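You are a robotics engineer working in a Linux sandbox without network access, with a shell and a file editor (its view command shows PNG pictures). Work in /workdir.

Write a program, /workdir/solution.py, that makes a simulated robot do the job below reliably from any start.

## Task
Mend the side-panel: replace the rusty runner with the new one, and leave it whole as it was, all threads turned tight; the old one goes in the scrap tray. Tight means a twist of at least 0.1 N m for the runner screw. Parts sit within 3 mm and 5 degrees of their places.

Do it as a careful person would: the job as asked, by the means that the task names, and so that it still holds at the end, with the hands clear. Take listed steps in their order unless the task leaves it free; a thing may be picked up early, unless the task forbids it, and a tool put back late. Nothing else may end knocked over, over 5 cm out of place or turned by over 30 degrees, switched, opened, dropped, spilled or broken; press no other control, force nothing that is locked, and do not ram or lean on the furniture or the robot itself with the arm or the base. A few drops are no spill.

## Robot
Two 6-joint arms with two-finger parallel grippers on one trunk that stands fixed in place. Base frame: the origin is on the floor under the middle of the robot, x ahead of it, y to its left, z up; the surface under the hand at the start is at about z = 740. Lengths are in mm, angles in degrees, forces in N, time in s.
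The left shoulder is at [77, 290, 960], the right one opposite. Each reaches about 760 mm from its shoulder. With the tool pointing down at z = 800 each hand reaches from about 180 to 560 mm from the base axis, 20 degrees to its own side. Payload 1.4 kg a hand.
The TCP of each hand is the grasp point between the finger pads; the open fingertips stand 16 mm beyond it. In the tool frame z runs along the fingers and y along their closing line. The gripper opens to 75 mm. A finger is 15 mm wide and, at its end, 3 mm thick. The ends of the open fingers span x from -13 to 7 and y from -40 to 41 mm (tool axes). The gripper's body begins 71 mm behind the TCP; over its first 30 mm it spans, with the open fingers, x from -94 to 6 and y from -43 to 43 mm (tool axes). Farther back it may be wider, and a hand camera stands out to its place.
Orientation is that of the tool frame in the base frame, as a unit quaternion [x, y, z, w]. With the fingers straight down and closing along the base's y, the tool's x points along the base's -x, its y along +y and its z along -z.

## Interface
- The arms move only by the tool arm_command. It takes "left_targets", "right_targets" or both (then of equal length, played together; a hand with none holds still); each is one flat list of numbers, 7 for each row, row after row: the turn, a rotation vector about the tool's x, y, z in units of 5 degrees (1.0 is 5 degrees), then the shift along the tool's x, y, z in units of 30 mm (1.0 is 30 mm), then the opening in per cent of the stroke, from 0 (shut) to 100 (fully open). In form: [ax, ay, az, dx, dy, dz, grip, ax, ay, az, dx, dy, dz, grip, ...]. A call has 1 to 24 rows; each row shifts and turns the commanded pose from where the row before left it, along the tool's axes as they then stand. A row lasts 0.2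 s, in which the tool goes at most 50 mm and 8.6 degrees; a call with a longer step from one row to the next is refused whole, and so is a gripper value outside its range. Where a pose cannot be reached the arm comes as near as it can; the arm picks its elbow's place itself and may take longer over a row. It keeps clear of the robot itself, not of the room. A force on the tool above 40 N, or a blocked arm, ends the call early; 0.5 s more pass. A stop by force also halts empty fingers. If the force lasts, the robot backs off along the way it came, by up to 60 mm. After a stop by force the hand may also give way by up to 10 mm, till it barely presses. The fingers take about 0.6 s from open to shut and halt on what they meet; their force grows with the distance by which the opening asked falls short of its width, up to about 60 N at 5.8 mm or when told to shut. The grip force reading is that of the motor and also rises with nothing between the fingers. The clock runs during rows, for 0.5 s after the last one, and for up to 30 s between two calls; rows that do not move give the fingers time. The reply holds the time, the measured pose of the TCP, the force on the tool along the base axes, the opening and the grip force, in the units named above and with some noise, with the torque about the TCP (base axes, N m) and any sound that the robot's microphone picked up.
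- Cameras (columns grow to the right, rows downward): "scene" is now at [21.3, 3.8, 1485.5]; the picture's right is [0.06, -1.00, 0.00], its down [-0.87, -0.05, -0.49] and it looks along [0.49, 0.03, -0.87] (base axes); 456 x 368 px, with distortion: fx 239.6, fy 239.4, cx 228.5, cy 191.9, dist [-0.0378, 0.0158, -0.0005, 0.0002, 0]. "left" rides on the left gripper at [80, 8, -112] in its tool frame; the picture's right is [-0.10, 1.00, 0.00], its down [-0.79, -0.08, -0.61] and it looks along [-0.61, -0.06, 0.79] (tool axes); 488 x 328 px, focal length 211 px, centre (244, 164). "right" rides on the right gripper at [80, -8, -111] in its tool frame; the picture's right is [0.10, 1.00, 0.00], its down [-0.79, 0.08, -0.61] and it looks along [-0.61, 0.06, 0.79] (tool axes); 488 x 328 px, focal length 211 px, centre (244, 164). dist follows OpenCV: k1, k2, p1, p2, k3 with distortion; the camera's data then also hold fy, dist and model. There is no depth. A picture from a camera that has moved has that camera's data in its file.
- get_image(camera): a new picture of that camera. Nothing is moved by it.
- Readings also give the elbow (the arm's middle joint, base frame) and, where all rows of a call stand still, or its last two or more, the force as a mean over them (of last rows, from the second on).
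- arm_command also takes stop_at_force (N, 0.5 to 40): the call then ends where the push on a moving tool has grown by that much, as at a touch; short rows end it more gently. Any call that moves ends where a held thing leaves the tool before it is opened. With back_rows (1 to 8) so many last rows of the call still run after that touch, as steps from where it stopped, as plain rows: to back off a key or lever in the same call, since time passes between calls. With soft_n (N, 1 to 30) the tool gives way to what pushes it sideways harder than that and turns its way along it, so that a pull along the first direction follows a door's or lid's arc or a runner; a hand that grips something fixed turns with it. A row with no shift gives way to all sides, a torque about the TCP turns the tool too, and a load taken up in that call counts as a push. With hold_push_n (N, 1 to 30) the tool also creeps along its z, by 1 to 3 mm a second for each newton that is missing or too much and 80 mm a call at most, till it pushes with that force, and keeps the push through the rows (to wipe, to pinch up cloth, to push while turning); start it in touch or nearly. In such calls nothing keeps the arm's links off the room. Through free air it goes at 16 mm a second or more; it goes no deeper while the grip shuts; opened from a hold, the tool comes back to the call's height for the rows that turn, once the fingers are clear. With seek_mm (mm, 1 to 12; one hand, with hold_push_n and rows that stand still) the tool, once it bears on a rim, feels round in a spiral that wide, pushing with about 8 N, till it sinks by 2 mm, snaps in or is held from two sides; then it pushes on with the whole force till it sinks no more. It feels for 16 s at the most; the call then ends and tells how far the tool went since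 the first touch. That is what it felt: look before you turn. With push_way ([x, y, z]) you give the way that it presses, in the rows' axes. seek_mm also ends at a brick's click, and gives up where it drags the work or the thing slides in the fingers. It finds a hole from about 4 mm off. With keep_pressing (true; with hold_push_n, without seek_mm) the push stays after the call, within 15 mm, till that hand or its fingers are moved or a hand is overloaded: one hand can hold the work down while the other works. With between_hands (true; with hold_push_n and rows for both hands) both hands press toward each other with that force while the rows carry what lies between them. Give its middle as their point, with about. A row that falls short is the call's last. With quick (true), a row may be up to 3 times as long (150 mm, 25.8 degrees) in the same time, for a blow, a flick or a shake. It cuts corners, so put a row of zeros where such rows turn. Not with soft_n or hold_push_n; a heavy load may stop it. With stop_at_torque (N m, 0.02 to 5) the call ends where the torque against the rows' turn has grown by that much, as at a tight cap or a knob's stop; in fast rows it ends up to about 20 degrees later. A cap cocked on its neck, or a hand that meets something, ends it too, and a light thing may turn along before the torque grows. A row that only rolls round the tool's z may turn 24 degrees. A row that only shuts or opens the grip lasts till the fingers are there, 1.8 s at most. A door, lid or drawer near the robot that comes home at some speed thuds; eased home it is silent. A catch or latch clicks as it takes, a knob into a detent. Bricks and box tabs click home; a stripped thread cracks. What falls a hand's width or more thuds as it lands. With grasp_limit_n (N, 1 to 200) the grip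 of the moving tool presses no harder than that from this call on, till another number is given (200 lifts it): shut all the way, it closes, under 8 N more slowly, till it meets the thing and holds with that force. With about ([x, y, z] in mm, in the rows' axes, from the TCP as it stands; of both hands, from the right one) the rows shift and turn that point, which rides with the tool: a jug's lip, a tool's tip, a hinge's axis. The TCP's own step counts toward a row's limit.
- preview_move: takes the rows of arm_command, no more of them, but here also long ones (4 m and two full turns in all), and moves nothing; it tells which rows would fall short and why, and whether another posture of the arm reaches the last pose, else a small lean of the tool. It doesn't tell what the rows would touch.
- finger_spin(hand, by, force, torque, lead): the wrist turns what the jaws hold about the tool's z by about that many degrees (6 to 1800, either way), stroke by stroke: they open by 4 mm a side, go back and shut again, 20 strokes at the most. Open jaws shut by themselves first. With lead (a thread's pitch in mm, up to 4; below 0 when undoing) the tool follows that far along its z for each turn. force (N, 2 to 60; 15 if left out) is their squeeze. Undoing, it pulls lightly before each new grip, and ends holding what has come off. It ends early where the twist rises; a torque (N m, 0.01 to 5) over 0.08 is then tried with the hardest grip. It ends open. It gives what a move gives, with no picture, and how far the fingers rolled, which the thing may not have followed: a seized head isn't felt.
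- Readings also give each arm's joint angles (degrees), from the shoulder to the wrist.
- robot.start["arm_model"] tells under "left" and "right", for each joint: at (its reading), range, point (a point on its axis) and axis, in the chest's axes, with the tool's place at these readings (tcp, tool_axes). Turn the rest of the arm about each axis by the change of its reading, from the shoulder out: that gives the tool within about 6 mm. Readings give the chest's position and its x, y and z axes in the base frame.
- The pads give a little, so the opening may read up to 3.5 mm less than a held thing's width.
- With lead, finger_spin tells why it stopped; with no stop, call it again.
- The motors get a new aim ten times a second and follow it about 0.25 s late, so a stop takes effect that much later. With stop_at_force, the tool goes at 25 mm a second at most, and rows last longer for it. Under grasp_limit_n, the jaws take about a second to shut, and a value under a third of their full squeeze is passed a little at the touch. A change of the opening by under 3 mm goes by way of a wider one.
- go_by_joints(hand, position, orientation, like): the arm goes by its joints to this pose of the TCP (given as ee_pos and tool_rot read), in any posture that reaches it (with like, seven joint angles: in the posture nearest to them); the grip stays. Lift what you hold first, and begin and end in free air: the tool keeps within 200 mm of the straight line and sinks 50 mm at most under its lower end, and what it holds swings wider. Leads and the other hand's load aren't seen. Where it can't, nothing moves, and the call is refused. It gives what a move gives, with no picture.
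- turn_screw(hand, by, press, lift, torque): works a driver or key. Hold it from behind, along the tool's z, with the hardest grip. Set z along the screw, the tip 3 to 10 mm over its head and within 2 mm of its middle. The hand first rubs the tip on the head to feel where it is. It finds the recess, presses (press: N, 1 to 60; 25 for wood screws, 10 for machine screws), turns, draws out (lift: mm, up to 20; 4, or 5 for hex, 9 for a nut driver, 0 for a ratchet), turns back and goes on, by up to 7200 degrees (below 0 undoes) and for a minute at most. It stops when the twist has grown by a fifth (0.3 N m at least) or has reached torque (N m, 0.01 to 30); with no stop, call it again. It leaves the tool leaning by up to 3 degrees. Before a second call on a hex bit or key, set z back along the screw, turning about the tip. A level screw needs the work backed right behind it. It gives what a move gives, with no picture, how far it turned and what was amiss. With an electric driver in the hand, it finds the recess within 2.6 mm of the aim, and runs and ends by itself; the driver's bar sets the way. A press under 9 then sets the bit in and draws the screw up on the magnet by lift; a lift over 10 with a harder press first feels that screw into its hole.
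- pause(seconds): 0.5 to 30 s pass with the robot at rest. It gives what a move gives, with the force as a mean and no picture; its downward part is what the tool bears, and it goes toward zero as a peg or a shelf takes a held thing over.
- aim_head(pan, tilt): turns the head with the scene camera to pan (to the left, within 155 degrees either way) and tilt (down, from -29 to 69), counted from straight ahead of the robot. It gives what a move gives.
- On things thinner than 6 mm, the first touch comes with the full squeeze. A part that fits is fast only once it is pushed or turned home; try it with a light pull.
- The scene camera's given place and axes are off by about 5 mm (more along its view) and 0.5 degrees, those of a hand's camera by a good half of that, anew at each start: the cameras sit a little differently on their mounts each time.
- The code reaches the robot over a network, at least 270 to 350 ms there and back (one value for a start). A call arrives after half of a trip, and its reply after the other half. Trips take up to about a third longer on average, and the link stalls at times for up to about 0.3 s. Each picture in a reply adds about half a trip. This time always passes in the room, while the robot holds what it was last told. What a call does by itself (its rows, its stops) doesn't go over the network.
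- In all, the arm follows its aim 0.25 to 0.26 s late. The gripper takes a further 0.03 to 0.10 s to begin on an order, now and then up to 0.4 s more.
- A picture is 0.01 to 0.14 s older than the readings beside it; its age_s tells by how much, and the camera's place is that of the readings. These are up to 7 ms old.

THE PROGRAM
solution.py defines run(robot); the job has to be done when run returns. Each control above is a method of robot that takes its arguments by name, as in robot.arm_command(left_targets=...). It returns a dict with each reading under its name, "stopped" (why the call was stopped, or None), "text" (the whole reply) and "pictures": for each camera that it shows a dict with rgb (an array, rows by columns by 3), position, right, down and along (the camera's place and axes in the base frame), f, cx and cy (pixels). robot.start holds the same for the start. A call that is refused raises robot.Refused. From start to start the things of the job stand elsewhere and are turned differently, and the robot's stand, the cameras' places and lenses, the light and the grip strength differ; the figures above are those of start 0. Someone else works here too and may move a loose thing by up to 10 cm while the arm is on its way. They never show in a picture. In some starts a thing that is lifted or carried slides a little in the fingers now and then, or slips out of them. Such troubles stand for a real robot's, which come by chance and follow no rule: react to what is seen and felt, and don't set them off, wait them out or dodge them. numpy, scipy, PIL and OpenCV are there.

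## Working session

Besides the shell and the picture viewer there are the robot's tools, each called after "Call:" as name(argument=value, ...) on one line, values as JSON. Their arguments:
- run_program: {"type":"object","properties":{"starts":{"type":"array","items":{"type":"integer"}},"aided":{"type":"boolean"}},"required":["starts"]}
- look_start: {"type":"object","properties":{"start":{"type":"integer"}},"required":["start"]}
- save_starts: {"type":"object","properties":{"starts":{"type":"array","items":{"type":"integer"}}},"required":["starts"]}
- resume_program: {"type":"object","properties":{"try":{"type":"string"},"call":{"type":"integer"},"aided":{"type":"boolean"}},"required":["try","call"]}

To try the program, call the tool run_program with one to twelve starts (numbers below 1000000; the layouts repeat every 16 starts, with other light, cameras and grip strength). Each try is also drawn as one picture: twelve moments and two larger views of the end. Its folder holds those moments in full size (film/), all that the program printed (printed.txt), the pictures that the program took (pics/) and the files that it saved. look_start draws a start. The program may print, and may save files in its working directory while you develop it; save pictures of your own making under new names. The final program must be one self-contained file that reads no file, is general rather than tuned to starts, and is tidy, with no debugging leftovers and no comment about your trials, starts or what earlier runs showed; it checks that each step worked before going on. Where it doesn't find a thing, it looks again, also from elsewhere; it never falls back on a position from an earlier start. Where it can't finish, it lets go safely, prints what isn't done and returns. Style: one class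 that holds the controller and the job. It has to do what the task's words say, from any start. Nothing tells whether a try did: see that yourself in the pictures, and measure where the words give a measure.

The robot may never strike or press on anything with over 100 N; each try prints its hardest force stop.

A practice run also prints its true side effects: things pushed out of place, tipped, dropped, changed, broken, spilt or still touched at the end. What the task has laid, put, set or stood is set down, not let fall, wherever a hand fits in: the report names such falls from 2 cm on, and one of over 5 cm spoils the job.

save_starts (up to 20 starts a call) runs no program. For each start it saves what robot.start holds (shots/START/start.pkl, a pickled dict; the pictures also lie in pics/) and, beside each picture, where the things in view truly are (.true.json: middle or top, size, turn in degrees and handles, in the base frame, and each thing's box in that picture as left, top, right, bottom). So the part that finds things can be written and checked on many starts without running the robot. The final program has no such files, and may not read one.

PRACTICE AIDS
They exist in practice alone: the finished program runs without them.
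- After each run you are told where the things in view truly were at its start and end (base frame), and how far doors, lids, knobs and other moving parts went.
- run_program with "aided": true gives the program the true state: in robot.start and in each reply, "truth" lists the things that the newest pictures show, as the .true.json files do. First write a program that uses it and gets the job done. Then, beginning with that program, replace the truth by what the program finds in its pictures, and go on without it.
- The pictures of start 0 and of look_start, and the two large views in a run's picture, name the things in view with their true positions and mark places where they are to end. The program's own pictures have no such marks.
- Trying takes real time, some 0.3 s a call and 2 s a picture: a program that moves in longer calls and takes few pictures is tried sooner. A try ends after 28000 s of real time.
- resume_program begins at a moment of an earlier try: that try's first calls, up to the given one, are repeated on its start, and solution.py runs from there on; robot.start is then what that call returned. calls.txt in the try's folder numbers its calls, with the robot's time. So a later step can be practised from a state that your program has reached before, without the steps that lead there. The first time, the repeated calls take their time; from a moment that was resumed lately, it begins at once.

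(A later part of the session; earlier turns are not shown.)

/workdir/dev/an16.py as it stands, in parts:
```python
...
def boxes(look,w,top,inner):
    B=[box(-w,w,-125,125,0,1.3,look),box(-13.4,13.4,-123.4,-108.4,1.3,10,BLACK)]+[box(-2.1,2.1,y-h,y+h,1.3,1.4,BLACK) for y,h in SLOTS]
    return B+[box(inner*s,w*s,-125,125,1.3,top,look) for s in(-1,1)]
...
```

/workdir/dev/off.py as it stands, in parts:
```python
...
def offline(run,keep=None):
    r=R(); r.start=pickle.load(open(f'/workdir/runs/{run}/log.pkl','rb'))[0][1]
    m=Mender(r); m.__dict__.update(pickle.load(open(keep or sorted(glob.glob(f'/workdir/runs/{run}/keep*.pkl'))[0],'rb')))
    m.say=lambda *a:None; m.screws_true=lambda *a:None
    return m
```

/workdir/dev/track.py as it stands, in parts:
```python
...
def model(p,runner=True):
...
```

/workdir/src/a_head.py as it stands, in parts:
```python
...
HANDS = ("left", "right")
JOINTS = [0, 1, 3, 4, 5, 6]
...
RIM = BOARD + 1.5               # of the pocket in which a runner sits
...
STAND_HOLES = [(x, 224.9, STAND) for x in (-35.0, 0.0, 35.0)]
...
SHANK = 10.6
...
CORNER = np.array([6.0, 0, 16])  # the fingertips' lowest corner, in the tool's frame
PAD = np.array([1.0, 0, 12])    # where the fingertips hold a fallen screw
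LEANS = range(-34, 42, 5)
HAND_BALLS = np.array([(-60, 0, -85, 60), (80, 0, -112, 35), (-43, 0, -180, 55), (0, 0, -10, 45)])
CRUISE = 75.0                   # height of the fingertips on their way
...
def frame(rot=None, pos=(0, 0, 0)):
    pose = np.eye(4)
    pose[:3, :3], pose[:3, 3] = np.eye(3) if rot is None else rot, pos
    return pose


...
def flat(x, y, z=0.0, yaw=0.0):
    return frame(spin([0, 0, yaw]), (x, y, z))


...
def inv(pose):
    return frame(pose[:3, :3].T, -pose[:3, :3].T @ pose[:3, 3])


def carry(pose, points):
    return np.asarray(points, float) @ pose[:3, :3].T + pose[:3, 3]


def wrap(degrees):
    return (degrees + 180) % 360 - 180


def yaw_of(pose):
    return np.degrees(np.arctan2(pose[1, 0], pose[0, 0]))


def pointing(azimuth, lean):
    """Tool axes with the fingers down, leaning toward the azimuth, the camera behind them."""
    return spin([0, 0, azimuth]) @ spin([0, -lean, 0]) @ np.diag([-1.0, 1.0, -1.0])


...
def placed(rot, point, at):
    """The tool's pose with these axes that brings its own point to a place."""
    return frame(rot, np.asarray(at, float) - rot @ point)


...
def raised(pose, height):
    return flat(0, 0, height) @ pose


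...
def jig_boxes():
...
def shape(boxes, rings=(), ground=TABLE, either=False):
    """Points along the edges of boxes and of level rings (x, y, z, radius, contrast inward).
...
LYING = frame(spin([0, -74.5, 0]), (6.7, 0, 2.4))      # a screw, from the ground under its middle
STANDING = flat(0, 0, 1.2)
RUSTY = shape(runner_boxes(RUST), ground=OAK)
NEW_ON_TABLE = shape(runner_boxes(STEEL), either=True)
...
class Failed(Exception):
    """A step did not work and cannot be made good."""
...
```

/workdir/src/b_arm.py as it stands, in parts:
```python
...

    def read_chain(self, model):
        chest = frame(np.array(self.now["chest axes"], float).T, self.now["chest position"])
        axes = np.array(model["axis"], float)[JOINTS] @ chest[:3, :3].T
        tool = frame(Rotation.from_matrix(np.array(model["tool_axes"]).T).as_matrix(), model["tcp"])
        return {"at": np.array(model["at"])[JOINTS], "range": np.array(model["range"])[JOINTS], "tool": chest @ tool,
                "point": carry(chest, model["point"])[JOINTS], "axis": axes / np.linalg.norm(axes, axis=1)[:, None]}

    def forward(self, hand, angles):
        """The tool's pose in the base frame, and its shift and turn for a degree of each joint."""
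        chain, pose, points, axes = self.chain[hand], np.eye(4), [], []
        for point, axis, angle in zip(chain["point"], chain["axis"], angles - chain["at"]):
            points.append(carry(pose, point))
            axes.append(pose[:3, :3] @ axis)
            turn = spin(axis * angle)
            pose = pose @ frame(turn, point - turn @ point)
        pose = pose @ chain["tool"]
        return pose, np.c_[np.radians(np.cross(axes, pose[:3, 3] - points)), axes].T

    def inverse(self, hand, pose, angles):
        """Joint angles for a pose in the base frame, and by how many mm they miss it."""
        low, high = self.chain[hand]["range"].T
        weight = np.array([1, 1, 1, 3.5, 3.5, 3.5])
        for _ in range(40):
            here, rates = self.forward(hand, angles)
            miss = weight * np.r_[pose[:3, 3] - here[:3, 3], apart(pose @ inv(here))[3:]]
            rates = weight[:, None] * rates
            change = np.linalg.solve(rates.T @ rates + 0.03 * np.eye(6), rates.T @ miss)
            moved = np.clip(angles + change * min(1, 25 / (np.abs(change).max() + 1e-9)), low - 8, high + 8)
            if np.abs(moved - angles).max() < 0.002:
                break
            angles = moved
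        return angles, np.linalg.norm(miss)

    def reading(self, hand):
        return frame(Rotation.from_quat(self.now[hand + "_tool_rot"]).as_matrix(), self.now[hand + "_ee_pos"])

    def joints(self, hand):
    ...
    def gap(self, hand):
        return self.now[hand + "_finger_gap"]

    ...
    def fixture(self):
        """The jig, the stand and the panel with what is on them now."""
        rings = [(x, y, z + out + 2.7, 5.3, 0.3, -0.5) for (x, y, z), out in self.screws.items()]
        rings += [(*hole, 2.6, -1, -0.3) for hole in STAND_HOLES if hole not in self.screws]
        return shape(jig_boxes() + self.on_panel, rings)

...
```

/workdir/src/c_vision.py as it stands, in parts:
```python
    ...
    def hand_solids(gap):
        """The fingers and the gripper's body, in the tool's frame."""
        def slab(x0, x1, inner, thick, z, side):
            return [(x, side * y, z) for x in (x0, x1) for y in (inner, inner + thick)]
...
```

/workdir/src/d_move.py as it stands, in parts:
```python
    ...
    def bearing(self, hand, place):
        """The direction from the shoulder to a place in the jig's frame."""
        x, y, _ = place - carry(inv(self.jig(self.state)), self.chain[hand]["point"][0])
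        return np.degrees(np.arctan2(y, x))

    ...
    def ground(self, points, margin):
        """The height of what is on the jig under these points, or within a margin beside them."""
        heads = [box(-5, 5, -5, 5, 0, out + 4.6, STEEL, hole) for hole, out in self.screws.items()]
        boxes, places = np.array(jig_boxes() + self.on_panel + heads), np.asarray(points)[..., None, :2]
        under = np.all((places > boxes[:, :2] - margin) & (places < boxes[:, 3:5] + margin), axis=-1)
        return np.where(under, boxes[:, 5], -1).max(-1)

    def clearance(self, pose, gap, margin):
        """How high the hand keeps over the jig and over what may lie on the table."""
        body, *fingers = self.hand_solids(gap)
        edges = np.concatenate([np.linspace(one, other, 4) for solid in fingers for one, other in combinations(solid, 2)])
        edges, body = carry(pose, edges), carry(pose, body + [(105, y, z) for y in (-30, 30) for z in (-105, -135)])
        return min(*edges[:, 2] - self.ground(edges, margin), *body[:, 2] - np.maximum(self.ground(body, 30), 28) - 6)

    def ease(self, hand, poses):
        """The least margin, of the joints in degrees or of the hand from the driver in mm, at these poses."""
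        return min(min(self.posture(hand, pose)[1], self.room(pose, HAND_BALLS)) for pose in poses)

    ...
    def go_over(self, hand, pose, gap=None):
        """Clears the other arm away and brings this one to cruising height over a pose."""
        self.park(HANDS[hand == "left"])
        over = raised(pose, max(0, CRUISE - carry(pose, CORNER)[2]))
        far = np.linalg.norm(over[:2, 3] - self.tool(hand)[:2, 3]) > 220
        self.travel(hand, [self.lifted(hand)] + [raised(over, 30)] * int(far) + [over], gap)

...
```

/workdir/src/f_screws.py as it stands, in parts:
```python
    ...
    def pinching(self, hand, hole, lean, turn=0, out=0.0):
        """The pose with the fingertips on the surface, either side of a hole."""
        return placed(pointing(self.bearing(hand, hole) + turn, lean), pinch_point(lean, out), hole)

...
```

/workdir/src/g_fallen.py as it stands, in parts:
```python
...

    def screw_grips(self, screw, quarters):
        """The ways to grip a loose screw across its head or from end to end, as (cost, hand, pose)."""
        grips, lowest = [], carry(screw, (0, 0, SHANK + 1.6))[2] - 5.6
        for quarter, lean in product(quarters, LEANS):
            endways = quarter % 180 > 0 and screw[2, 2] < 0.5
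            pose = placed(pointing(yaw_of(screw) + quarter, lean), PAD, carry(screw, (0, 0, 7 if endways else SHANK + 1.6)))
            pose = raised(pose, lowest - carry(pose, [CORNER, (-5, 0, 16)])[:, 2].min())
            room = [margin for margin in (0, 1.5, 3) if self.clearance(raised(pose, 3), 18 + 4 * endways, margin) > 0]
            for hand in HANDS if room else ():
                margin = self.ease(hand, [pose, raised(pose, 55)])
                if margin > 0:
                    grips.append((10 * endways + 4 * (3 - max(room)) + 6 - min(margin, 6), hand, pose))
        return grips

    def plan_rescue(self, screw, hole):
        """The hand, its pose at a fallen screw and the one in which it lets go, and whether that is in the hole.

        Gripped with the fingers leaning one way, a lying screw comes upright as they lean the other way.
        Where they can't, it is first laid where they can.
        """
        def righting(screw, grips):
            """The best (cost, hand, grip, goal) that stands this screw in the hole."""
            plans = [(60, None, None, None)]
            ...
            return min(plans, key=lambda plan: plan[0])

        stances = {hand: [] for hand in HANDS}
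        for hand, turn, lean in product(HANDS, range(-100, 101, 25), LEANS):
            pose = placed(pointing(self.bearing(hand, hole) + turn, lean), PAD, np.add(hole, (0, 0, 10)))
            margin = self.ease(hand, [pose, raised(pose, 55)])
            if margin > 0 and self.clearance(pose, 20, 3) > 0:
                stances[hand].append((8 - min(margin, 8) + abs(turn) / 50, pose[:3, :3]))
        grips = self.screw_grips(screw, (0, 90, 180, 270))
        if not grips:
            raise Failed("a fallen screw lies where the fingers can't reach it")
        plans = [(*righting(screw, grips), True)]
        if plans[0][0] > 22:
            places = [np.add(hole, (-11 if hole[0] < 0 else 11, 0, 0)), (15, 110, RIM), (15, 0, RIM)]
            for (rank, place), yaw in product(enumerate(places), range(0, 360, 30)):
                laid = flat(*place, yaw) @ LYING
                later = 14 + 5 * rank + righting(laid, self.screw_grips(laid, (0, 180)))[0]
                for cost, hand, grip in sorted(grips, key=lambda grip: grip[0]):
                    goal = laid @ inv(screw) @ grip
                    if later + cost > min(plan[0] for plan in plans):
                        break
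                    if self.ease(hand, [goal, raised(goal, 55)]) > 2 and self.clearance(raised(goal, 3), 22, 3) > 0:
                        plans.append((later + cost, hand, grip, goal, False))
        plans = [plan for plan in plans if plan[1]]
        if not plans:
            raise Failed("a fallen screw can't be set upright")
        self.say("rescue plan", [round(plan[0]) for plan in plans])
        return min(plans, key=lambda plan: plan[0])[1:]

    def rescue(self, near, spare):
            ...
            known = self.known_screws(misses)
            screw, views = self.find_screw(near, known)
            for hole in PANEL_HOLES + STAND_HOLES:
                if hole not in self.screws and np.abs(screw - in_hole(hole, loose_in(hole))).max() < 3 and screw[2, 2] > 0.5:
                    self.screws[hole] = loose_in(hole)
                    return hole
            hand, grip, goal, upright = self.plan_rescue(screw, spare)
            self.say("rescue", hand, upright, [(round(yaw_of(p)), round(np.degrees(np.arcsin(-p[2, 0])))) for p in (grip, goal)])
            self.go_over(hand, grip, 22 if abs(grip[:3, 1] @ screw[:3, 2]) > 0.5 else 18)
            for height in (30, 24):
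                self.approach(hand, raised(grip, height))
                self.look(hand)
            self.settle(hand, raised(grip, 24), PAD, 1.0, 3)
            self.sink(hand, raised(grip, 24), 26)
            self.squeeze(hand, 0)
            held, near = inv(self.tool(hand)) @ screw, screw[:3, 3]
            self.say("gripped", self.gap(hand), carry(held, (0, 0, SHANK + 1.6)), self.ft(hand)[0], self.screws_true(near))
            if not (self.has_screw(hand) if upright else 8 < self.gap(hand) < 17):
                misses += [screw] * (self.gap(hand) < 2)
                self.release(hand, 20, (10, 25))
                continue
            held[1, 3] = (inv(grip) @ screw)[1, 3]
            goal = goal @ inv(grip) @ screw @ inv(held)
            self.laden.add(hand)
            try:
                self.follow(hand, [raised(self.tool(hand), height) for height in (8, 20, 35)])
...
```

```bash
cd /workdir; cat > dev/ed.py <<'P'
def sub(f,a,b,n=1):
    f='/workdir/src/'+f; s=open(f).read(); assert s.count(a)>=1,(f,a); open(f,'w').write(s.replace(a,b,n))
def between(f,a,b,new):
    f='/workdir/src/'+f; s=open(f).read(); i=s.index(a); j=s.index(b,i) if b else len(s); open(f,'w').write(s[:i]+new+s[j:])
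P
python3 - <<'P'
import sys; sys.path.insert(0,'dev')
from ed import *
between('b_arm.py','    def read_chain','    def reading','''    def read_chain(self, model):
        chest = frame(np.array(self.now["chest axes"], float).T, self.now["chest position"])
        points, axes = carry(chest, model["point"])[JOINTS], np.array(model["axis"], float)[JOINTS] @ chest[:3, :3].T
        axes /= np.linalg.norm(axes, axis=1)[:, None]
        twists = np.zeros((6, 4, 4))
        twists[:, :3, :3], twists[:, :3, 3] = np.cross(np.eye(3), axes[:, None]), np.cross(points, axes)
        tool = frame(Rotation.from_matrix(np.array(model["tool_axes"]).T).as_matrix(), model["tcp"])
        return {"at": np.array(model["at"])[JOINTS], "range": np.array(model["range"])[JOINTS], "tool": chest @ tool,
                "shoulder": points[0], "twists": twists}

    def forward(self, hand, angles):
        """The tool's pose in the base frame, and its shift and turn for a degree of each joint."""
        chain = self.chain[hand]
        twists, turns = chain["twists"], np.radians(angles - chain["at"])[:, None, None]
        links = np.eye(4) + np.sin(turns) * twists + (1 - np.cos(turns)) * twists @ twists
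        for k in range(1, 6):
            links[k] = links[k - 1] @ links[k]
        pose, twists = links[5] @ chain["tool"], links @ twists @ np.linalg.inv(links)
        return pose, np.hstack([np.radians(twists[:, :3] @ pose[:, 3]), twists[:, (2, 0, 1), (1, 2, 0)]]).T

    def inverse(self, hand, pose, angles):
        """Joint angles for a pose in the base frame, and by how many mm they miss it."""
        low, high = self.chain[hand]["range"].T
        weight = np.array([1, 1, 1, 3.5, 3.5, 3.5])
        for _ in range(30):
            here, rates = self.forward(hand, angles)
            turn = cv2.Rodrigues(pose[:3, :3] @ here[:3, :3].T)[0][:, 0]
            miss, rates = weight * np.concatenate([pose[:3, 3] - here[:3, 3], np.degrees(turn)]), weight[:, None] * rates
            change = np.linalg.solve(rates.T @ rates + 0.03 * np.eye(6), rates.T @ miss)
            moved = np.clip(angles + change * min(1, 25 / (np.abs(change).max() + 1e-9)), low - 8, high + 8)
            if np.abs(moved - angles).max() < 0.002:
                break
            angles = moved
        return angles, np.linalg.norm(miss)

''')
sub('d_move.py','self.chain[hand]["point"][0]','self.chain[hand]["shoulder"]')
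sub('e_find.py','self.chain[hand]["point"][0]','self.chain[hand]["shoulder"]')
between('d_move.py','    def clearance','    def ease','''    def clearance(self, pose, gap, margin):
        """How high the hand keeps over the jig and over what may lie on the table."""
        edges = np.linspace((FINGER[0], FINGER[1]), (FINGER[1], FINGER[2]), 9).reshape(-1, 4, 3) + (0, gap / 2, 0)
        edges = np.linspace(edges, np.roll(edges, 1, axis=1), 4, endpoint=False).reshape(-1, 3)
        fingers, body = carry(pose, np.r_[edges, edges * (1, -1, 1)]), carry(pose, HAND_CORNERS)
        return min((fingers[:, 2] - self.ground(fingers, margin)).min(),
                   (body[:, 2] - np.maximum(self.ground(body, 30), 28) - 6).min())

''')
between('d_move.py','''        boxes, places = np.array(jig_boxes()''','    def clearance','''        boxes, x, y = np.array(JIG_BOXES + self.on_panel + heads), points[..., :1], points[..., 1:2]
        left, front, right, back = (boxes[:, (0, 1, 3, 4)] + (-margin, -margin, margin, margin)).T
        return np.where((x > left) & (x < right) & (y > front) & (y < back), boxes[:, 5], -1).max(-1)

''')
sub('a_head.py','RUSTY = shape(','JIG_BOXES = jig_boxes()\nRUSTY = shape(')
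sub('b_arm.py','shape(jig_boxes() +','shape(JIG_BOXES +')
sub('a_head.py','HAND_BALLS =','''FINGER = np.array([[(x0, 0, z), (x1, 0, z), (x1, thick, z), (x0, thick, z)]       # three cuts through one
                   for x0, x1, thick, z in ((-5, 7, 3, 17), (-28, 9, 9, -12), (-80, 11, 25, -58))], float)
HAND_CORNERS = [*product((-85, 8), (-52, 52), (-60, -100)), *product([105], (-30, 30), (-105, -135))]
HAND_BALLS =''')
between('c_vision.py','        def slab(','@@' and None,'''        fingers = [(FINGER[k:k + 2].reshape(-1, 3) + (0, gap / 2, 0)) * (1, side, 1) for k in (0, 1) for side in (-1, 1)]
        return fingers + [list(product((-75, 8), (-52, 52), (-60, -100)))]
''')
between('g_fallen.py','    def screw_grips','    def plan_rescue','''    def screw_grips(self, screw, turns, shifts=((0, 0),)):
        """The ways to grip a loose screw, as (cost, hand, pose): best across its head, else from end to end or askew."""
        grips, lowest = [], carry(screw, (0, 0, SHANK + 1.6))[2] - 5.6
        for turn, shift, lean in product(turns, shifts, LEANS):
            across = turn % 180 == 0 or screw[2, 2] > 0.5
            middle = carry(screw, (0, 0, SHANK + 1.6 if across else 7))
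            pose = placed(pointing(yaw_of(screw) + turn, lean), PAD + (*shift, 0), middle)
            pose = raised(pose, lowest - carry(pose, [CORNER, (-5, 0, 16)])[:, 2].min())
            room = next((room for room in (3, 1.5, 0) if self.clearance(raised(pose, 3), 18 if across else 22, room) > 0), None)
            for hand in HANDS if room is not None else ():
                margin = self.ease(hand, [pose, raised(pose, 55)])
                cost = 10 * (not across) + abs(wrap(4 * turn)) / 12 + 2 * np.hypot(*shift) + 4 * (3 - room) + max(0, 6 - margin)
                grips += [(cost, hand, pose)] * int(margin > 0)
        return sorted(grips, key=lambda grip: grip[0])

''')
between('g_fallen.py','''        grips = self.screw_grips(screw, (0, 90''','''        plans = [plan for plan in plans if plan[1]]''','''        grips = self.screw_grips(screw, range(0, 360, 90))
        plans = [(*righting(screw, grips), True)]
        grips = grips or self.screw_grips(screw, range(0, 360, 15), ((0, 0), (-4, 0), (4, 0), (0, -3), (0, 3)))
        for rank, place in enumerate([np.add(hole, (-11 if hole[0] < 0 else 11, 0, 0)), (15, 110, RIM), (15, 0, RIM)]):
            if min(plan[0] for plan in plans) < (50 if rank else 20):
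                break
            for laid in (flat(*place, yaw) @ LYING for yaw in range(0, 360, 30)):
                later = 14 + 5 * rank + righting(laid, self.screw_grips(laid, (0, 180)))[0]
                for cost, hand, grip in grips:
                    goal = laid @ inv(screw) @ grip
                    if self.clearance(raised(goal, 3), 22, 3) > 0 and self.ease(hand, [goal, raised(goal, 55)]) > 2:
                        plans.append((later + cost / 2, hand, grip, goal, False))
                        break
''')
sub('g_fallen.py','''raise Failed("a fallen screw can't be set upright")''','''raise Failed("a fallen screw lies where the fingers can't get at it")''')
sub('g_fallen.py','''            self.go_over(hand, grip, 22 if abs(grip[:3, 1] @ screw[:3, 2]) > 0.5 else 18)''','''            self.go_over(hand, grip, 22 if abs(grip[:3, 1] @ screw[:3, 2]) > 0.1 else 18)''')
sub('g_fallen.py','else 8 < self.gap(hand) < 17','else 2.5 < self.gap(hand) < 17')
P
sed -i 's/m.say=lambda/m.chain={h:m.read_chain(r.start["arm_model"][h]) for h in HANDS}; m.say=lambda/' dev/off.py
cd dev; python3 - <<'P'
from off import *
m=offline('023_start56'); old={}
exec(''.join(open(f).read() for f in sorted(glob.glob('/workdir/dev/src_023/[a-x]_*.py'))),old)
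o=old['Mender'](m.robot); q=np.array([20,30,70,40,80,33.])
for h in HANDS: print([np.abs(a-b).max() for a,b in zip(o.forward(h,q),m.forward(h,q))])
print(np.abs(np.sort(np.concatenate(o.hand_solids(20)),0)-np.sort(np.concatenate(m.hand_solids(20)),0)).max())
for x in (o,m):
    x.state=m.state; t=time.time(); print([round(x.ease('left',[x.pinching('left',STAND_HOLES[0],l)]),2) for l in range(-40,50,10)],time.time()-t)
P
export OMP_NUM_THREADS=1; (timeout 500 python3 det3.py 62 > /tmp/a.txt 2>&1 & timeout 500 python3 det3.py 57 > /tmp/b.txt 2>&1; wait); cat /tmp/a.txt /tmp/b.txt
```

```text
[np.float64(2.2737367544323206e-13), np.float64(7.66053886991358e-15)]
[np.float64(1.1368683772161603e-13), np.float64(3.9968028886505635e-15)]
0.0
[np.float64(-61.33), np.float64(-18.7), np.float64(6.23), np.float64(22.34), np.float64(40.21), np.float64(55.53), np.float64(48.11), np.float64(36.47), np.float64(25.7)] 0.04578900337219238
[np.float64(-61.33), np.float64(-18.7), np.float64(6.23), np.float64(22.34), np.float64(40.21), np.float64(55.53), np.float64(48.11), np.float64(36.47), np.float64(25.7)] 0.017122745513916016
62 0 [ 41. 231.  24.] 0.61 [ 0.1 -1.  -0.4] -165 false 0.18 t 6 10 ('left', False, [(-165, 11), (-90, 11)], array([ 46., 229.]), 75)
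62 1 [-39. 229.  24.] 0.59 [ 0.9  0.  -0.4] -20 false 0.18 t 5 3 ('left', True, [(160, 41), (-98, -34)], array([ 36., 233.]), 1)
62 2 [  2. 235.  24.] 0.58 [-0.3  0.1 -0.4] -90 false 0.20 t 5 3 ('left', True, [(-90, -34), (162, 41)], array([ 27., 227.]), 0)
62 3 [-108.  178.    4.] 0.54 [-0.4 -0.9 -0.7] -105 false 0.21 t 6 3 ('left', True, [(75, 36), (-98, -34)], array([ 36., 232.]), 5)
62 4 [-36.  28.  33.] 0.63 [-0.1 -0.3 -0.1] 45 false 0.36 t 6 13 ('right', False, [(-45, 26), (180, 26)], array([ 11., 110.]), 74)
62 5 [-17.  69.  33.] 0.69 [ 0.2  0.7 -0.1] 45 false 0.33 t 6 2 ('left', True, [(-135, 41), (-98, -34)], array([ 36., 233.]), 0)
62 6 [-28. 184.   4.] 0.57 [-0.4 -0.1 -0.7] 150 false 0.16 t 6 13 ('left', False, [(90, 31), (-150, 31)], array([ 41., 222.]), 74)
51 0 [-24.  27.  33.] 0.62 [ 0.3  0.2 -0.1] 115 false 0.28 t 6 62 ('left', False, [(115, 21), (-90, 21)], array([ 46., 227.]), 74)
57 0 [-21. -39.  36.] 0.79 [-1.  -0.3  0.8] up false 0.31 t 6 3 ('left', True, [(180, 16), (167, 16)], array([ 33., 225.]), 0)
57 1 [-26.  32.  33.] 0.81 [-0.   0.5 -0.1] 60 false 0.36 t 6 9 ('left', False, [(-120, -29), (90, -29)], array([ 46., 223.]), 74)
57 2 [-103.  158.    4.] 0.60 [ 0.5  0.5 -0.7] 30 false 0.19 t 5 2 ('left', True, [(-150, 36), (-93, -34)], array([ 35., 232.]), 5)
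57 3 [ 51. 216.  24.] 0.49 [ 0.2 -0.7 -0.4] -10 false 0.21 t 6 3 ('left', True, [(170, 41), (-93, -34)], array([ 35., 233.]), 1)
57 4 [ 11. 218.  24.] 0.56 [-0.  -0.3 -0.4] 55 false 0.18 t 6 3 ('left', True, [(-125, 41), (-93, -34)], array([ 35., 233.]), 1)
57 5 [-38. 236.  24.] 0.57 [ 1.  -0.2 -0.4] -25 false 0.19 t 6 3 ('left', True, [(155, 41), (-93, -34)], array([ 35., 233.]), 0)
57 6 [ 26. -44.  33.] 0.50 [ 0.5  0.2 -1.4] 100 false 0.20 t 6 12 ('left', False, [(175, 26), (135, 26)], array([ 40., 230.]), 74)
57 7 [ 14. 224.  28.] 0.65 [ 0.  -0.5 -0.5] up false 0.17 t 6 3 ('left', True, [(180, 1), (167, 1)], array([ 36., 225.]), 0)
57 8 [ 15. -23.  37.] 0.74 [-0.5 -0.7 -1.5] up false 0.50 t 5 3 ('left', True, [(180, 21), (167, 21)], array([ 32., 226.]), 0)
57 9 [-25. -30.  36.] 0.84 [-0.3 -0.3  0.8] up false 0.60 t 5 2 ('left', True, [(180, 16), (167, 16)], array([ 33., 225.]), 0)
57 10 [-22.  33.  33.] 0.78 [-0.7  0.4 -0.1] 85 false 0.54 t 5 9 ('left', False, [(85, 1), (-90, 1)], array([ 46., 231.]), 74)
57 11 [ 31. 192.   4.] 0.56 [ 0.3 -0.1 -0.7] 105 false 0.19 t 5 7 ('left', False, [(105, 21), (-90, 21)], array([ 46., 227.]), 74)
57 12 [-39. 197.   4.] 0.57 [-0.2 -0.1 -0.7] 130 false 0.18 t 5 10 ('left', False, [(85, -4), (-135, -4)], array([ 47., 226.]), 75)<string>:110: RuntimeWarning: divide by zero encountered in scalar divide
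<string>:116: RuntimeWarning: divide by zero encountered in scalar divide
```

```bash
cd /workdir; wc -l src/*.py dev/*.py; cat dev/mk.sh dev/rs.sh; cat src/a_head.py src/b_arm.py
```

```text
   239 src/a_head.py
   177 src/b_arm.py
   174 src/c_vision.py
   176 src/d_move.py
   103 src/e_find.py
   197 src/f_screws.py
   188 src/g_fallen.py
   171 src/h_runners.py
    19 src/i_job.py
    13 dev/an1.py
     7 dev/an10.py
    11 dev/an11.py
     9 dev/an12.py
    15 dev/an13.py
     6 dev/an14.py
    15 dev/an15.py
    19 dev/an16.py
    10 dev/an2.py
    37 dev/an3.py
    22 dev/an4.py
     9 dev/an5.py
    38 dev/an6.py
     8 dev/an7.py
    24 dev/an8.py
    29 dev/an9.py
    49 dev/base.py
    27 dev/base2.py
    50 dev/cal.py
    68 dev/det.py
    30 dev/det2.py
    13 dev/det3.py
    22 dev/e1.py
    22 dev/e10.py
    18 dev/e11.py
    14 dev/e12.py
     9 dev/e13.py
    17 dev/e14.py
    12 dev/e15.py
    38 dev/e16.py
    64 dev/e17.py
    17 dev/e2.py
    15 dev/e3.py
     9 dev/e4.py
    20 dev/e5.py
     9 dev/e6.py
    14 dev/e7.py
    26 dev/e8.py
    23 dev/e9.py
     4 dev/ed.py
    23 dev/find1.py
    12 dev/find2.py
    21 dev/find3.py
    20 dev/find4.py
    34 dev/fing.py
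    38 dev/kin.py
    10 dev/off.py
     9 dev/plan1.py
    16 dev/plan2.py
    11 dev/reach.py
    15 dev/rect.py
    23 dev/replay.py
    11 dev/rv.py
    11 dev/sh1.py
    45 dev/tail.py
   110 dev/track.py
     9 dev/v1.py
     7 dev/v2.py
    13 dev/v3.py
    20 dev/vutil.py
    11 dev/vw.py
  2775 total
#!/bin/bash
cd /workdir; cat src/[a-x]_*.py dev/tail.py dev/$1.py > solution.py; python3 -c "import ast;ast.parse(open('/workdir/solution.py').read())"
#!/bin/bash
# rs.sh run/keepN.pkl [extra code]: dev build that resumes from a snapshot
cd /workdir; dev/mk.sh e15; python3 - "$1" "$2" <<'P'
import sys
s=open('/workdir/solution.py').read().replace('#LOAD',f"m.load('{sys.argv[1]}'); {sys.argv[2] or 'pass'}"); open('/workdir/solution.py','w').write(s)
P
"""Mend the side-panel: swap its rusty runner for the new one.

The screws are turned with the fingertips and wait in the screw stand meanwhile.
Places are given in the jig's frame (origin on the table under the panel's middle,
y along the panel); the hand cameras keep each arm's model true to that frame.
"""
import re
from itertools import combinations, product

import cv2
import numpy as np
from scipy.spatial.transform import Rotation

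HANDS = ("left", "right")
JOINTS = [0, 1, 3, 4, 5, 6]
PLAY = np.array([0.12, 0.12, 0.15, 0.22, 0.25, 0.3])     # degrees
DRIFT = 0.006
TABLE_Z = 740.0
BOARD = 27.3                    # heights over the table
FLOOR = BOARD + 1.3
RIM = BOARD + 1.5               # of the pocket in which a runner sits
STAND = 19.3
SEAT = np.array([-25.0, 0.0, BOARD])
SCREW_YS = (-85.0, 10.0, 105.0)
PANEL_HOLES = [(SEAT[0], y, FLOOR) for y in SCREW_YS]
STAND_HOLES = [(x, 224.9, STAND) for x in (-35.0, 0.0, 35.0)]
SLOTS = ((55, 7.5), (-22, 3.8), (-50, 7.5))     # along a runner: middle and half length
SHANK = 10.6
PROUD = 4.3                     # how far a screw stands out of the stand
TURNS = 6                       # from tight to the thread's end, 1 mm each
TIGHT = 0.1                     # N m
CORNER = np.array([6.0, 0, 16])  # the fingertips' lowest corner, in the tool's frame
PAD = np.array([1.0, 0, 12])    # where the fingertips hold a fallen screw
LEANS = range(-34, 42, 5)
FINGER = np.array([[(x0, 0, z), (x1, 0, z), (x1, thick, z), (x0, thick, z)]       # three cuts through one
                   for x0, x1, thick, z in ((-5, 7, 3, 17), (-28, 9, 9, -12), (-80, 11, 25, -58))], float)
HAND_CORNERS = [*product((-85, 8), (-52, 52), (-60, -100)), *product([105], (-30, 30), (-105, -135))]
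HAND_BALLS = np.array([(-60, 0, -85, 60), (80, 0, -112, 35), (-43, 0, -180, 55), (0, 0, -10, 45)])
CRUISE = 75.0                   # height of the fingertips on their way

# Looks: log brightness and log red-to-blue, counted from the table's.
TABLE, PINE, OAK, RAIL = (0, 0), (0.45, 0.35), (0.15, 0.75), (0.35, 0.55)
RUST, STEEL, BLACK, PAINT = (-0.45, 0.65), (0.3, -0.12), (-0.9, 0), (-0.55, 0.1)
SHINE = (0.4, -0.05)
MIRROR = (np.nan, -0.1)         # bare steel may show any brightness

# Stencils for the view from above. Each part is a sum of (cue, x0, x1, y0, y1, weight); the parts multiply.
GRID = np.dstack([*np.mgrid[-600:601:4, -600:601:4], np.zeros((301, 301))])
JIG_STENCIL = [[("warm", -85, 85, -172, 172, 2), ("warm", -120, 120, -200, 200, -2), ("warm", -60, 60, 208, 240, 0.3),
                ("dark", -45, -5, -125, 125, 0.4), ("dark", 5, 45, -125, 125, -0.4)]]
TRAY_STENCIL = [[("red", -50, 50, -145, 145, 2), ("red", -76, 76, -172, 172, -2)]]
DRIVER_STENCIL = [[("blue", -64, 64, -20, 20, 1.5), ("blue", -96, 96, -60, 60, -1.5)]]
RUNNER_STENCIL = [[("edge", -24, -16, -124, 124, 1.5), ("edge", 16, 24, -124, 124, 1.5), ("edge", -40, 40, -160, 160, -3),
                   ("dark", -16, 16, -100, 124, -0.5), ("warm", -16, 16, -124, 124, -1)],
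                  [("dark", -12, 12, -122, -110, 1.5), ("dark", -32, 32, -148, -84, -1.5),
                   ("light", -60, 60, -170, -130, -1)]]


def frame(rot=None, pos=(0, 0, 0)):
    pose = np.eye(4)
    pose[:3, :3], pose[:3, 3] = np.eye(3) if rot is None else rot, pos
    return pose


def spin(degrees):
    """Rotation matrix of a rotation vector in degrees."""
    return cv2.Rodrigues(np.radians(np.asarray(degrees, float)))[0]


def flat(x, y, z=0.0, yaw=0.0):
    return frame(spin([0, 0, yaw]), (x, y, z))


def nudge(step):
    """Pose of a shift in mm and a rotation vector in degrees; apart() undoes it."""
    return frame(spin(step[3:]), step[:3])


def apart(pose):
    return np.r_[pose[:3, 3], Rotation.from_matrix(pose[:3, :3]).as_rotvec(degrees=True)]


def inv(pose):
    return frame(pose[:3, :3].T, -pose[:3, :3].T @ pose[:3, 3])


def carry(pose, points):
    return np.asarray(points, float) @ pose[:3, :3].T + pose[:3, 3]


def wrap(degrees):
    return (degrees + 180) % 360 - 180


def yaw_of(pose):
    return np.degrees(np.arctan2(pose[1, 0], pose[0, 0]))


def pointing(azimuth, lean):
    """Tool axes with the fingers down, leaning toward the azimuth, the camera behind them."""
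    return spin([0, 0, azimuth]) @ spin([0, -lean, 0]) @ np.diag([-1.0, 1.0, -1.0])


def spread_of(*deviations):
    return np.diag(np.square(deviations, dtype=float))


def placed(rot, point, at):
    """The tool's pose with these axes that brings its own point to a place."""
    return frame(rot, np.asarray(at, float) - rot @ point)


def pinch_point(lean, out=0.0):
    """The point of the tool, level with the fingertips' lowest corner, for a screw whose head is so far above."""
    angle = np.radians(lean)
    back = min(6, (1.2 + out / 2) / np.tan(angle))
    return CORNER + back * np.array([-np.cos(angle), 0, np.sin(angle)])


def raised(pose, height):
    return flat(0, 0, height) @ pose


def level(pose, height):
    return flat(*pose[:2, 3], height, yaw_of(pose))


def box(x0, x1, y0, y1, z0, z1, look, at=(0, 0, 0)):
    return np.r_[np.minimum((x0, y0, z0), (x1, y1, z1)) + at,
                 np.maximum((x0, y0, z0), (x1, y1, z1)) + at, look]


def jig_boxes():
    boxes = [box(-85, 85, -172, 172, 1, 8.8, PINE), box(-63, 63, -150, 150, 8.8, BOARD, OAK),
             box(33, 63, -150, 150, BOARD, 42, RAIL), box(-61.8, 61.8, 206.7, 243.1, 1, STAND, RAIL),
             box(-36.5, -13.5, -138.7, -129.3, BOARD, BOARD + 0.1, PAINT)]
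    for end in (-1, 1):
        boxes.append(box(-85, 85, 150 * end, 172 * end, 8.8, 20.2, PINE))
        boxes += [box(63 * s, 85 * s, 110 * end, 150 * end, 8.8, 20.2, PINE) for s in (-1, 1)]
    return boxes


def runner_boxes(look, at=(0, 0, 0)):
    """A runner about the middle of its underside, with its stop toward -y."""
    wide, high = (22.1, 10.8) if look is RUST else (22.5, 12.4)
    boxes = [box(-wide, wide, -125, 125, 0, 1.3, look, at), box(-13.4, 13.4, -123.4, -108.4, 1.3, 10, BLACK, at)]
    boxes += [box(-2.1, 2.1, y - half, y + half, 1.3, 1.4, BLACK, at) for y, half in SLOTS]
    for side in (-1, 1):
        boxes.append(box(20.9 * side, wide * side, -125, 125, 1.3, high, look, at))
        if look is RUST:
            boxes.append(box(17.5 * side, 20.8 * side, 28, 96, 8.7, 9.6, SHINE, at))
    return boxes


def runner_solids(pose):
    """The corners of a runner in short lengths."""
    return [carry(pose, [(x, y + end, z) for x in (-23, 23) for end in (0, 50) for z in (0, 13)])
            for y in range(-125, 125, 50)]


def screw_solids(pose):
    """Points round a screw's shank and round its head; the pose is its tip's, with z toward the head."""
    shank, head = ((1.8, -1), (2.5, 0), (2.5, SHANK)), ((5.3, SHANK), (5.3, SHANK + 3), (4, SHANK + 4.6))
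    return [carry(pose, [(r * np.cos(a), r * np.sin(a), z) for r, z in rings for a in np.arange(12) * np.pi / 6])
            for rings in (shank, head)]


def in_hole(hole, out):
    """The pose of a screw that stands so far out of a hole."""
    return flat(hole[0], hole[1], hole[2] + out - SHANK)


def loose_in(hole):
    """How far a loose screw stands out of a hole."""
    return TURNS if hole in PANEL_HOLES else PROUD


def shape(boxes, rings=(), ground=TABLE, either=False):
    """Points along the edges of boxes and of level rings (x, y, z, radius, contrast inward).

    With either, an edge may be lighter on either side.
    """
    boxes, rows = np.array(boxes), []
    for low, high in zip(boxes[:, :3], boxes[:, 3:6]):
        for axis in range(3):
            length = high[axis] - low[axis]
            if length < 4:
                continue
            mark = high[2] - low[2] < 0.5
            count = max(2, int(length / (2 if mark else 5)))
            for first in (low, high):
                for second in (high,) if mark else (low, high):
                    points = np.zeros((count, 8))
                    points[:, axis] = low[axis] + length * (np.arange(count) + 0.75) / (count + 0.5)
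                    one, other = [k for k in range(3) if k != axis]
                    points[:, one], points[:, other], points[:, 3 + axis] = first[one], second[other], 1
                    rows.append(points)
    for x, y, z, radius, *contrast in rings:
        for angle in np.arange(10) * np.pi / 5:
            c, s = np.cos(angle), np.sin(angle)
            rows.append([[x + radius * c, y + radius * s, z, -s, c, 0, *contrast]])
    rows = np.concatenate(rows)
    rows = rows[np.unique(rows[:, :6].round(1), axis=0, return_index=True)[1]]
    return {"boxes": boxes, "points": rows[:, :3], "along": rows[:, 3:6], "contrast": rows[:, 6:],
            "ground": ground, "either": either}


def fingertips(gap):
    """The outline of both fingers as a hand's camera sees it, in the tool's frame."""
    lines = [((6.4, 2.3, 14), (7.4, 5.8, -10), 1), ((7.4, 6.9, -15), (8.4, 14.1, -35), 1),
             ((-9.3, 0, 10), (-26.6, 0, -14), -1)]
    rows = []
    for side in (-1, 1):
        for *ends, sign in lines:
            start, end = (np.array(ends) + (0, gap / 2, 0)) * (1, side, 1)
            along = (end - start) / np.linalg.norm(end - start)
            rows += [[*point, *along, side * sign, 0] for point in np.linspace(start, end, 12)]
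    rows = np.array(rows)
    return {"boxes": np.array([box(0, 1, 0, 1, 900, 901, TABLE)]), "ground": TABLE, "either": False,
            "points": rows[:, :3], "along": rows[:, 3:6], "contrast": rows[:, 6:]}


LYING = frame(spin([0, -74.5, 0]), (6.7, 0, 2.4))      # a screw, from the ground under its middle
STANDING = flat(0, 0, 1.2)
JIG_BOXES = jig_boxes()
RUSTY = shape(runner_boxes(RUST), ground=OAK)
NEW_ON_TABLE = shape(runner_boxes(STEEL), either=True)
NEW_ON_PANEL = shape(runner_boxes(MIRROR), ground=OAK)


class Failed(Exception):
    """A step did not work and cannot be made good."""


class Slipped(Failed):
    """What a hand carried has left its fingers."""


class Mender:
    def __init__(self, robot):
        self.robot = robot
        self.now = dict(robot.start)
        self.random = np.random.default_rng(1)
        self.chain = {hand: self.read_chain(robot.start["arm_model"][hand]) for hand in HANDS}
        self.aim = {hand: self.reading(hand) for hand in HANDS}
        self.grip = {hand: self.gap(hand) for hand in HANDS}
        # Estimated: the jig's place, and each arm's joint offsets, joint play, overall bias and camera mount.
        names = ("offset", "play", "bias", "mount")
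        self.part = {hand: {name: slice(4 + 24 * k + 6 * n, 10 + 24 * k + 6 * n) for n, name in enumerate(names)}
                     for k, hand in enumerate(HANDS)}
        arm = np.r_[1.0, 1.3, 1.0, 3.5, 1.8, 1.8, PLAY, 14, 8, 8, 0.7, 1.3, 1.0, 2.2, 3.0, 3.0, 0.3, 0.3, 0.3]
        self.state, self.spread = np.zeros(52), np.diag(np.r_[6.0, 6.0, 1.0, 0.5, arm, arm] ** 2)
        self.seen_at = {hand: self.joints(hand) for hand in HANDS}
        self.mount = {}
        self.on_panel = runner_boxes(RUST, SEAT)
        self.screws = {hole: 0.0 for hole in PANEL_HOLES}     # how high each stands out of its hole
        self.lag = {hand: np.zeros(6) for hand in HANDS}
        self.rested = dict(self.seen_at)     # where each arm's lag was last felt
        self.hidden = []                # solids on the jig that the fixture leaves out
        self.held = {}                  # a carried runner's pose in the tool's frame
        self.laden = set()              # the hands that carry something
        self.head = self.now["head pan, tilt"]
        self.from_base = self.driver = None

    # ------------------------------------------------------------------ the arms' models

    def read_chain(self, model):
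        chest = frame(np.array(self.now["chest axes"], float).T, self.now["chest position"])
        points, axes = carry(chest, model["point"])[JOINTS], np.array(model["axis"], float)[JOINTS] @ chest[:3, :3].T
        axes /= np.linalg.norm(axes, axis=1)[:, None]
        twists = np.zeros((6, 4, 4))
        twists[:, :3, :3], twists[:, :3, 3] = np.cross(np.eye(3), axes[:, None]), np.cross(points, axes)
        tool = frame(Rotation.from_matrix(np.array(model["tool_axes"]).T).as_matrix(), model["tcp"])
        return {"at": np.array(model["at"])[JOINTS], "range": np.array(model["range"])[JOINTS], "tool": chest @ tool,
                "shoulder": points[0], "twists": twists}

    def forward(self, hand, angles):
        """The tool's pose in the base frame, and its shift and turn for a degree of each joint."""
        chain = self.chain[hand]
        twists, turns = chain["twists"], np.radians(angles - chain["at"])[:, None, None]
        links = np.eye(4) + np.sin(turns) * twists + (1 - np.cos(turns)) * twists @ twists
        for k in range(1, 6):
            links[k] = links[k - 1] @ links[k]
        pose, twists = links[5] @ chain["tool"], links @ twists @ np.linalg.inv(links)
        return pose, np.hstack([np.radians(twists[:, :3] @ pose[:, 3]), twists[:, (2, 0, 1), (1, 2, 0)]]).T

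    def inverse(self, hand, pose, angles):
        """Joint angles for a pose in the base frame, and by how many mm they miss it."""
        low, high = self.chain[hand]["range"].T
        weight = np.array([1, 1, 1, 3.5, 3.5, 3.5])
        for _ in range(30):
            here, rates = self.forward(hand, angles)
            turn = cv2.Rodrigues(pose[:3, :3] @ here[:3, :3].T)[0][:, 0]
            miss, rates = weight * np.concatenate([pose[:3, 3] - here[:3, 3], np.degrees(turn)]), weight[:, None] * rates
            change = np.linalg.solve(rates.T @ rates + 0.03 * np.eye(6), rates.T @ miss)
            moved = np.clip(angles + change * min(1, 25 / (np.abs(change).max() + 1e-9)), low - 8, high + 8)
            if np.abs(moved - angles).max() < 0.002:
                break
            angles = moved
        return angles, np.linalg.norm(miss)

    def reading(self, hand):
        return frame(Rotation.from_quat(self.now[hand + "_tool_rot"]).as_matrix(), self.now[hand + "_ee_pos"])

    def joints(self, hand):
        return self.inverse(hand, self.reading(hand), np.array(self.now[hand + "_joint angles"])[JOINTS])[0]

    def gap(self, hand):
        return self.now[hand + "_finger_gap"]

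    def force(self, hand):
        return self.now[hand + "_ft_force"]

    def jig(self, state):
        return flat(state[0], state[1], TABLE_Z + state[2], state[3])

    def slack(self, hand, state):
        return state[self.part[hand]["offset"]] + state[self.part[hand]["play"]]

    def tool_at(self, hand, angles, state):
        """Where the tool truly is, in the jig's frame, when the joints read these angles."""
        pose, bias = self.forward(hand, angles + self.slack(hand, state))[0], state[self.part[hand]["bias"]]
        return inv(self.jig(state)) @ frame(spin(bias[3:]) @ pose[:3, :3], pose[:3, 3] + bias[:3])

    def angles_for(self, hand, pose, angles):
        """What the joints read when the tool truly has this pose in the jig's frame, and the miss in mm."""
        pose, bias = self.jig(self.state) @ pose, self.state[self.part[hand]["bias"]]
        slack = self.slack(hand, self.state)
        angles, miss = self.inverse(hand, frame(spin(-bias[3:]) @ pose[:3, :3], pose[:3, 3] - bias[:3]), angles + slack)
        return angles - slack, miss

    def tool(self, hand):
        return self.tool_at(hand, self.joints(hand), self.state)

    def lens(self, hand, state):
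        """The hand camera's pose in the tool's frame."""
        return self.mount[hand] @ nudge(state[self.part[hand]["mount"]])

    def age(self, hand):
        """The farther an arm has moved since its last picture, the less that picture tells."""
        angles, part = self.joints(hand), self.part[hand]
        way = np.abs(angles - self.seen_at[hand])
        self.seen_at[hand] = angles
        keep = np.ones(len(self.state))
        keep[part["play"]] = np.exp(-0.05 - way / 2 - way.max() / 30)
        self.state *= keep
        self.spread *= np.outer(keep, keep)
        self.spread[part["play"], part["play"]] += np.diag(PLAY ** 2 * (1 - keep[part["play"]] ** 2))
        self.spread[part["offset"], part["offset"]] += np.eye(6) * DRIFT ** 2 * way.max()

    def expect(self, predict):
        """A pose that follows from the state, and its nudge for a unit of each of the state's parts."""
        pose = predict(self.state)
        units = 1e-3 * np.eye(len(self.state))
        return pose, 1e3 * np.array([apart(predict(self.state + unit) @ inv(pose)) for unit in units]).T

    def learn(self, predict, rates, pose, spread):
        """Takes in that the predicted pose is this one, now known within this spread."""
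        before = rates @ self.spread @ rates.T
        gain = self.spread @ rates.T @ np.linalg.inv(before)
        for _ in range(4):
            self.state = self.state + gain @ apart(pose @ inv(predict(self.state)))
        self.spread = self.spread - gain @ (before - spread) @ gain.T
        self.spread = (self.spread + self.spread.T) / 2

    def fixture(self):
        """The jig, the stand and the panel with what is on them now."""
        rings = [(x, y, z + out + 2.7, 5.3, 0.3, -0.5) for (x, y, z), out in self.screws.items()]
        rings += [(*hole, 2.6, -1, -0.3) for hole in STAND_HOLES if hole not in self.screws]
        return shape(JIG_BOXES + self.on_panel, rings)

    def find_mount(self, hand, picture):
        """Learns from the open fingers' outline how the hand's camera sits; tells whether they showed."""
        view = self.prepare(picture)
        self.mount[hand] = inv(self.reading(hand)) @ view["given"]

        def predict(state):
            return self.lens(hand, state)

        camera, rates = self.expect(predict)
        step, after, good, _ = self.fit(view, fingertips(self.gap(hand)), camera, rates @ self.spread @ rates.T)
        if good > 40:
            self.learn(predict, rates, nudge(step) @ camera, after)
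        return good > 40

    def take_in(self, hand, picture):
        """Corrects the arm's model by the jig's edges in a hand's picture; tells how many of them fit."""
        view = self.prepare(picture)
        self.age(hand)
        angles, to_lens = self.joints(hand), inv(self.lens(hand, self.state))
        view = self.masked(view, [carry(to_lens, solid) for solid in self.hand_solids(self.gap(hand))])

        def predict(state):
            return self.tool_at(hand, angles, state) @ self.lens(hand, state)

        camera, rates = self.expect(predict)
        hidden = [carry(inv(camera), solid) for solid in self.hidden]
        if hand in self.held:
            hidden += runner_solids(to_lens @ self.held[hand])
        rest = self.masked(view, hidden)
        body, play, known = self.fixture(), self.part[hand]["play"], self.spread
        for widen in (0, 0.7, 2):
            self.spread = known.copy()
            self.spread[play, play] += widen ** 2 * np.eye(6)
            step, after, good, shown = self.fit(rest, body, camera, rates @ self.spread @ rates.T)
            view["found"] = good > 25 and good > 0.42 * shown
            if view["found"] or shown < 25:
                break
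        if view["found"]:
            self.learn(predict, rates, nudge(step) @ camera, after)
        else:
            self.spread = known
        view["camera"], view["score"] = predict(self.state), (good, shown, widen)
        view["step"] = (nudge(step) @ camera @ to_lens)[:3, 3] - (camera @ to_lens)[:3, 3]
        return view
```

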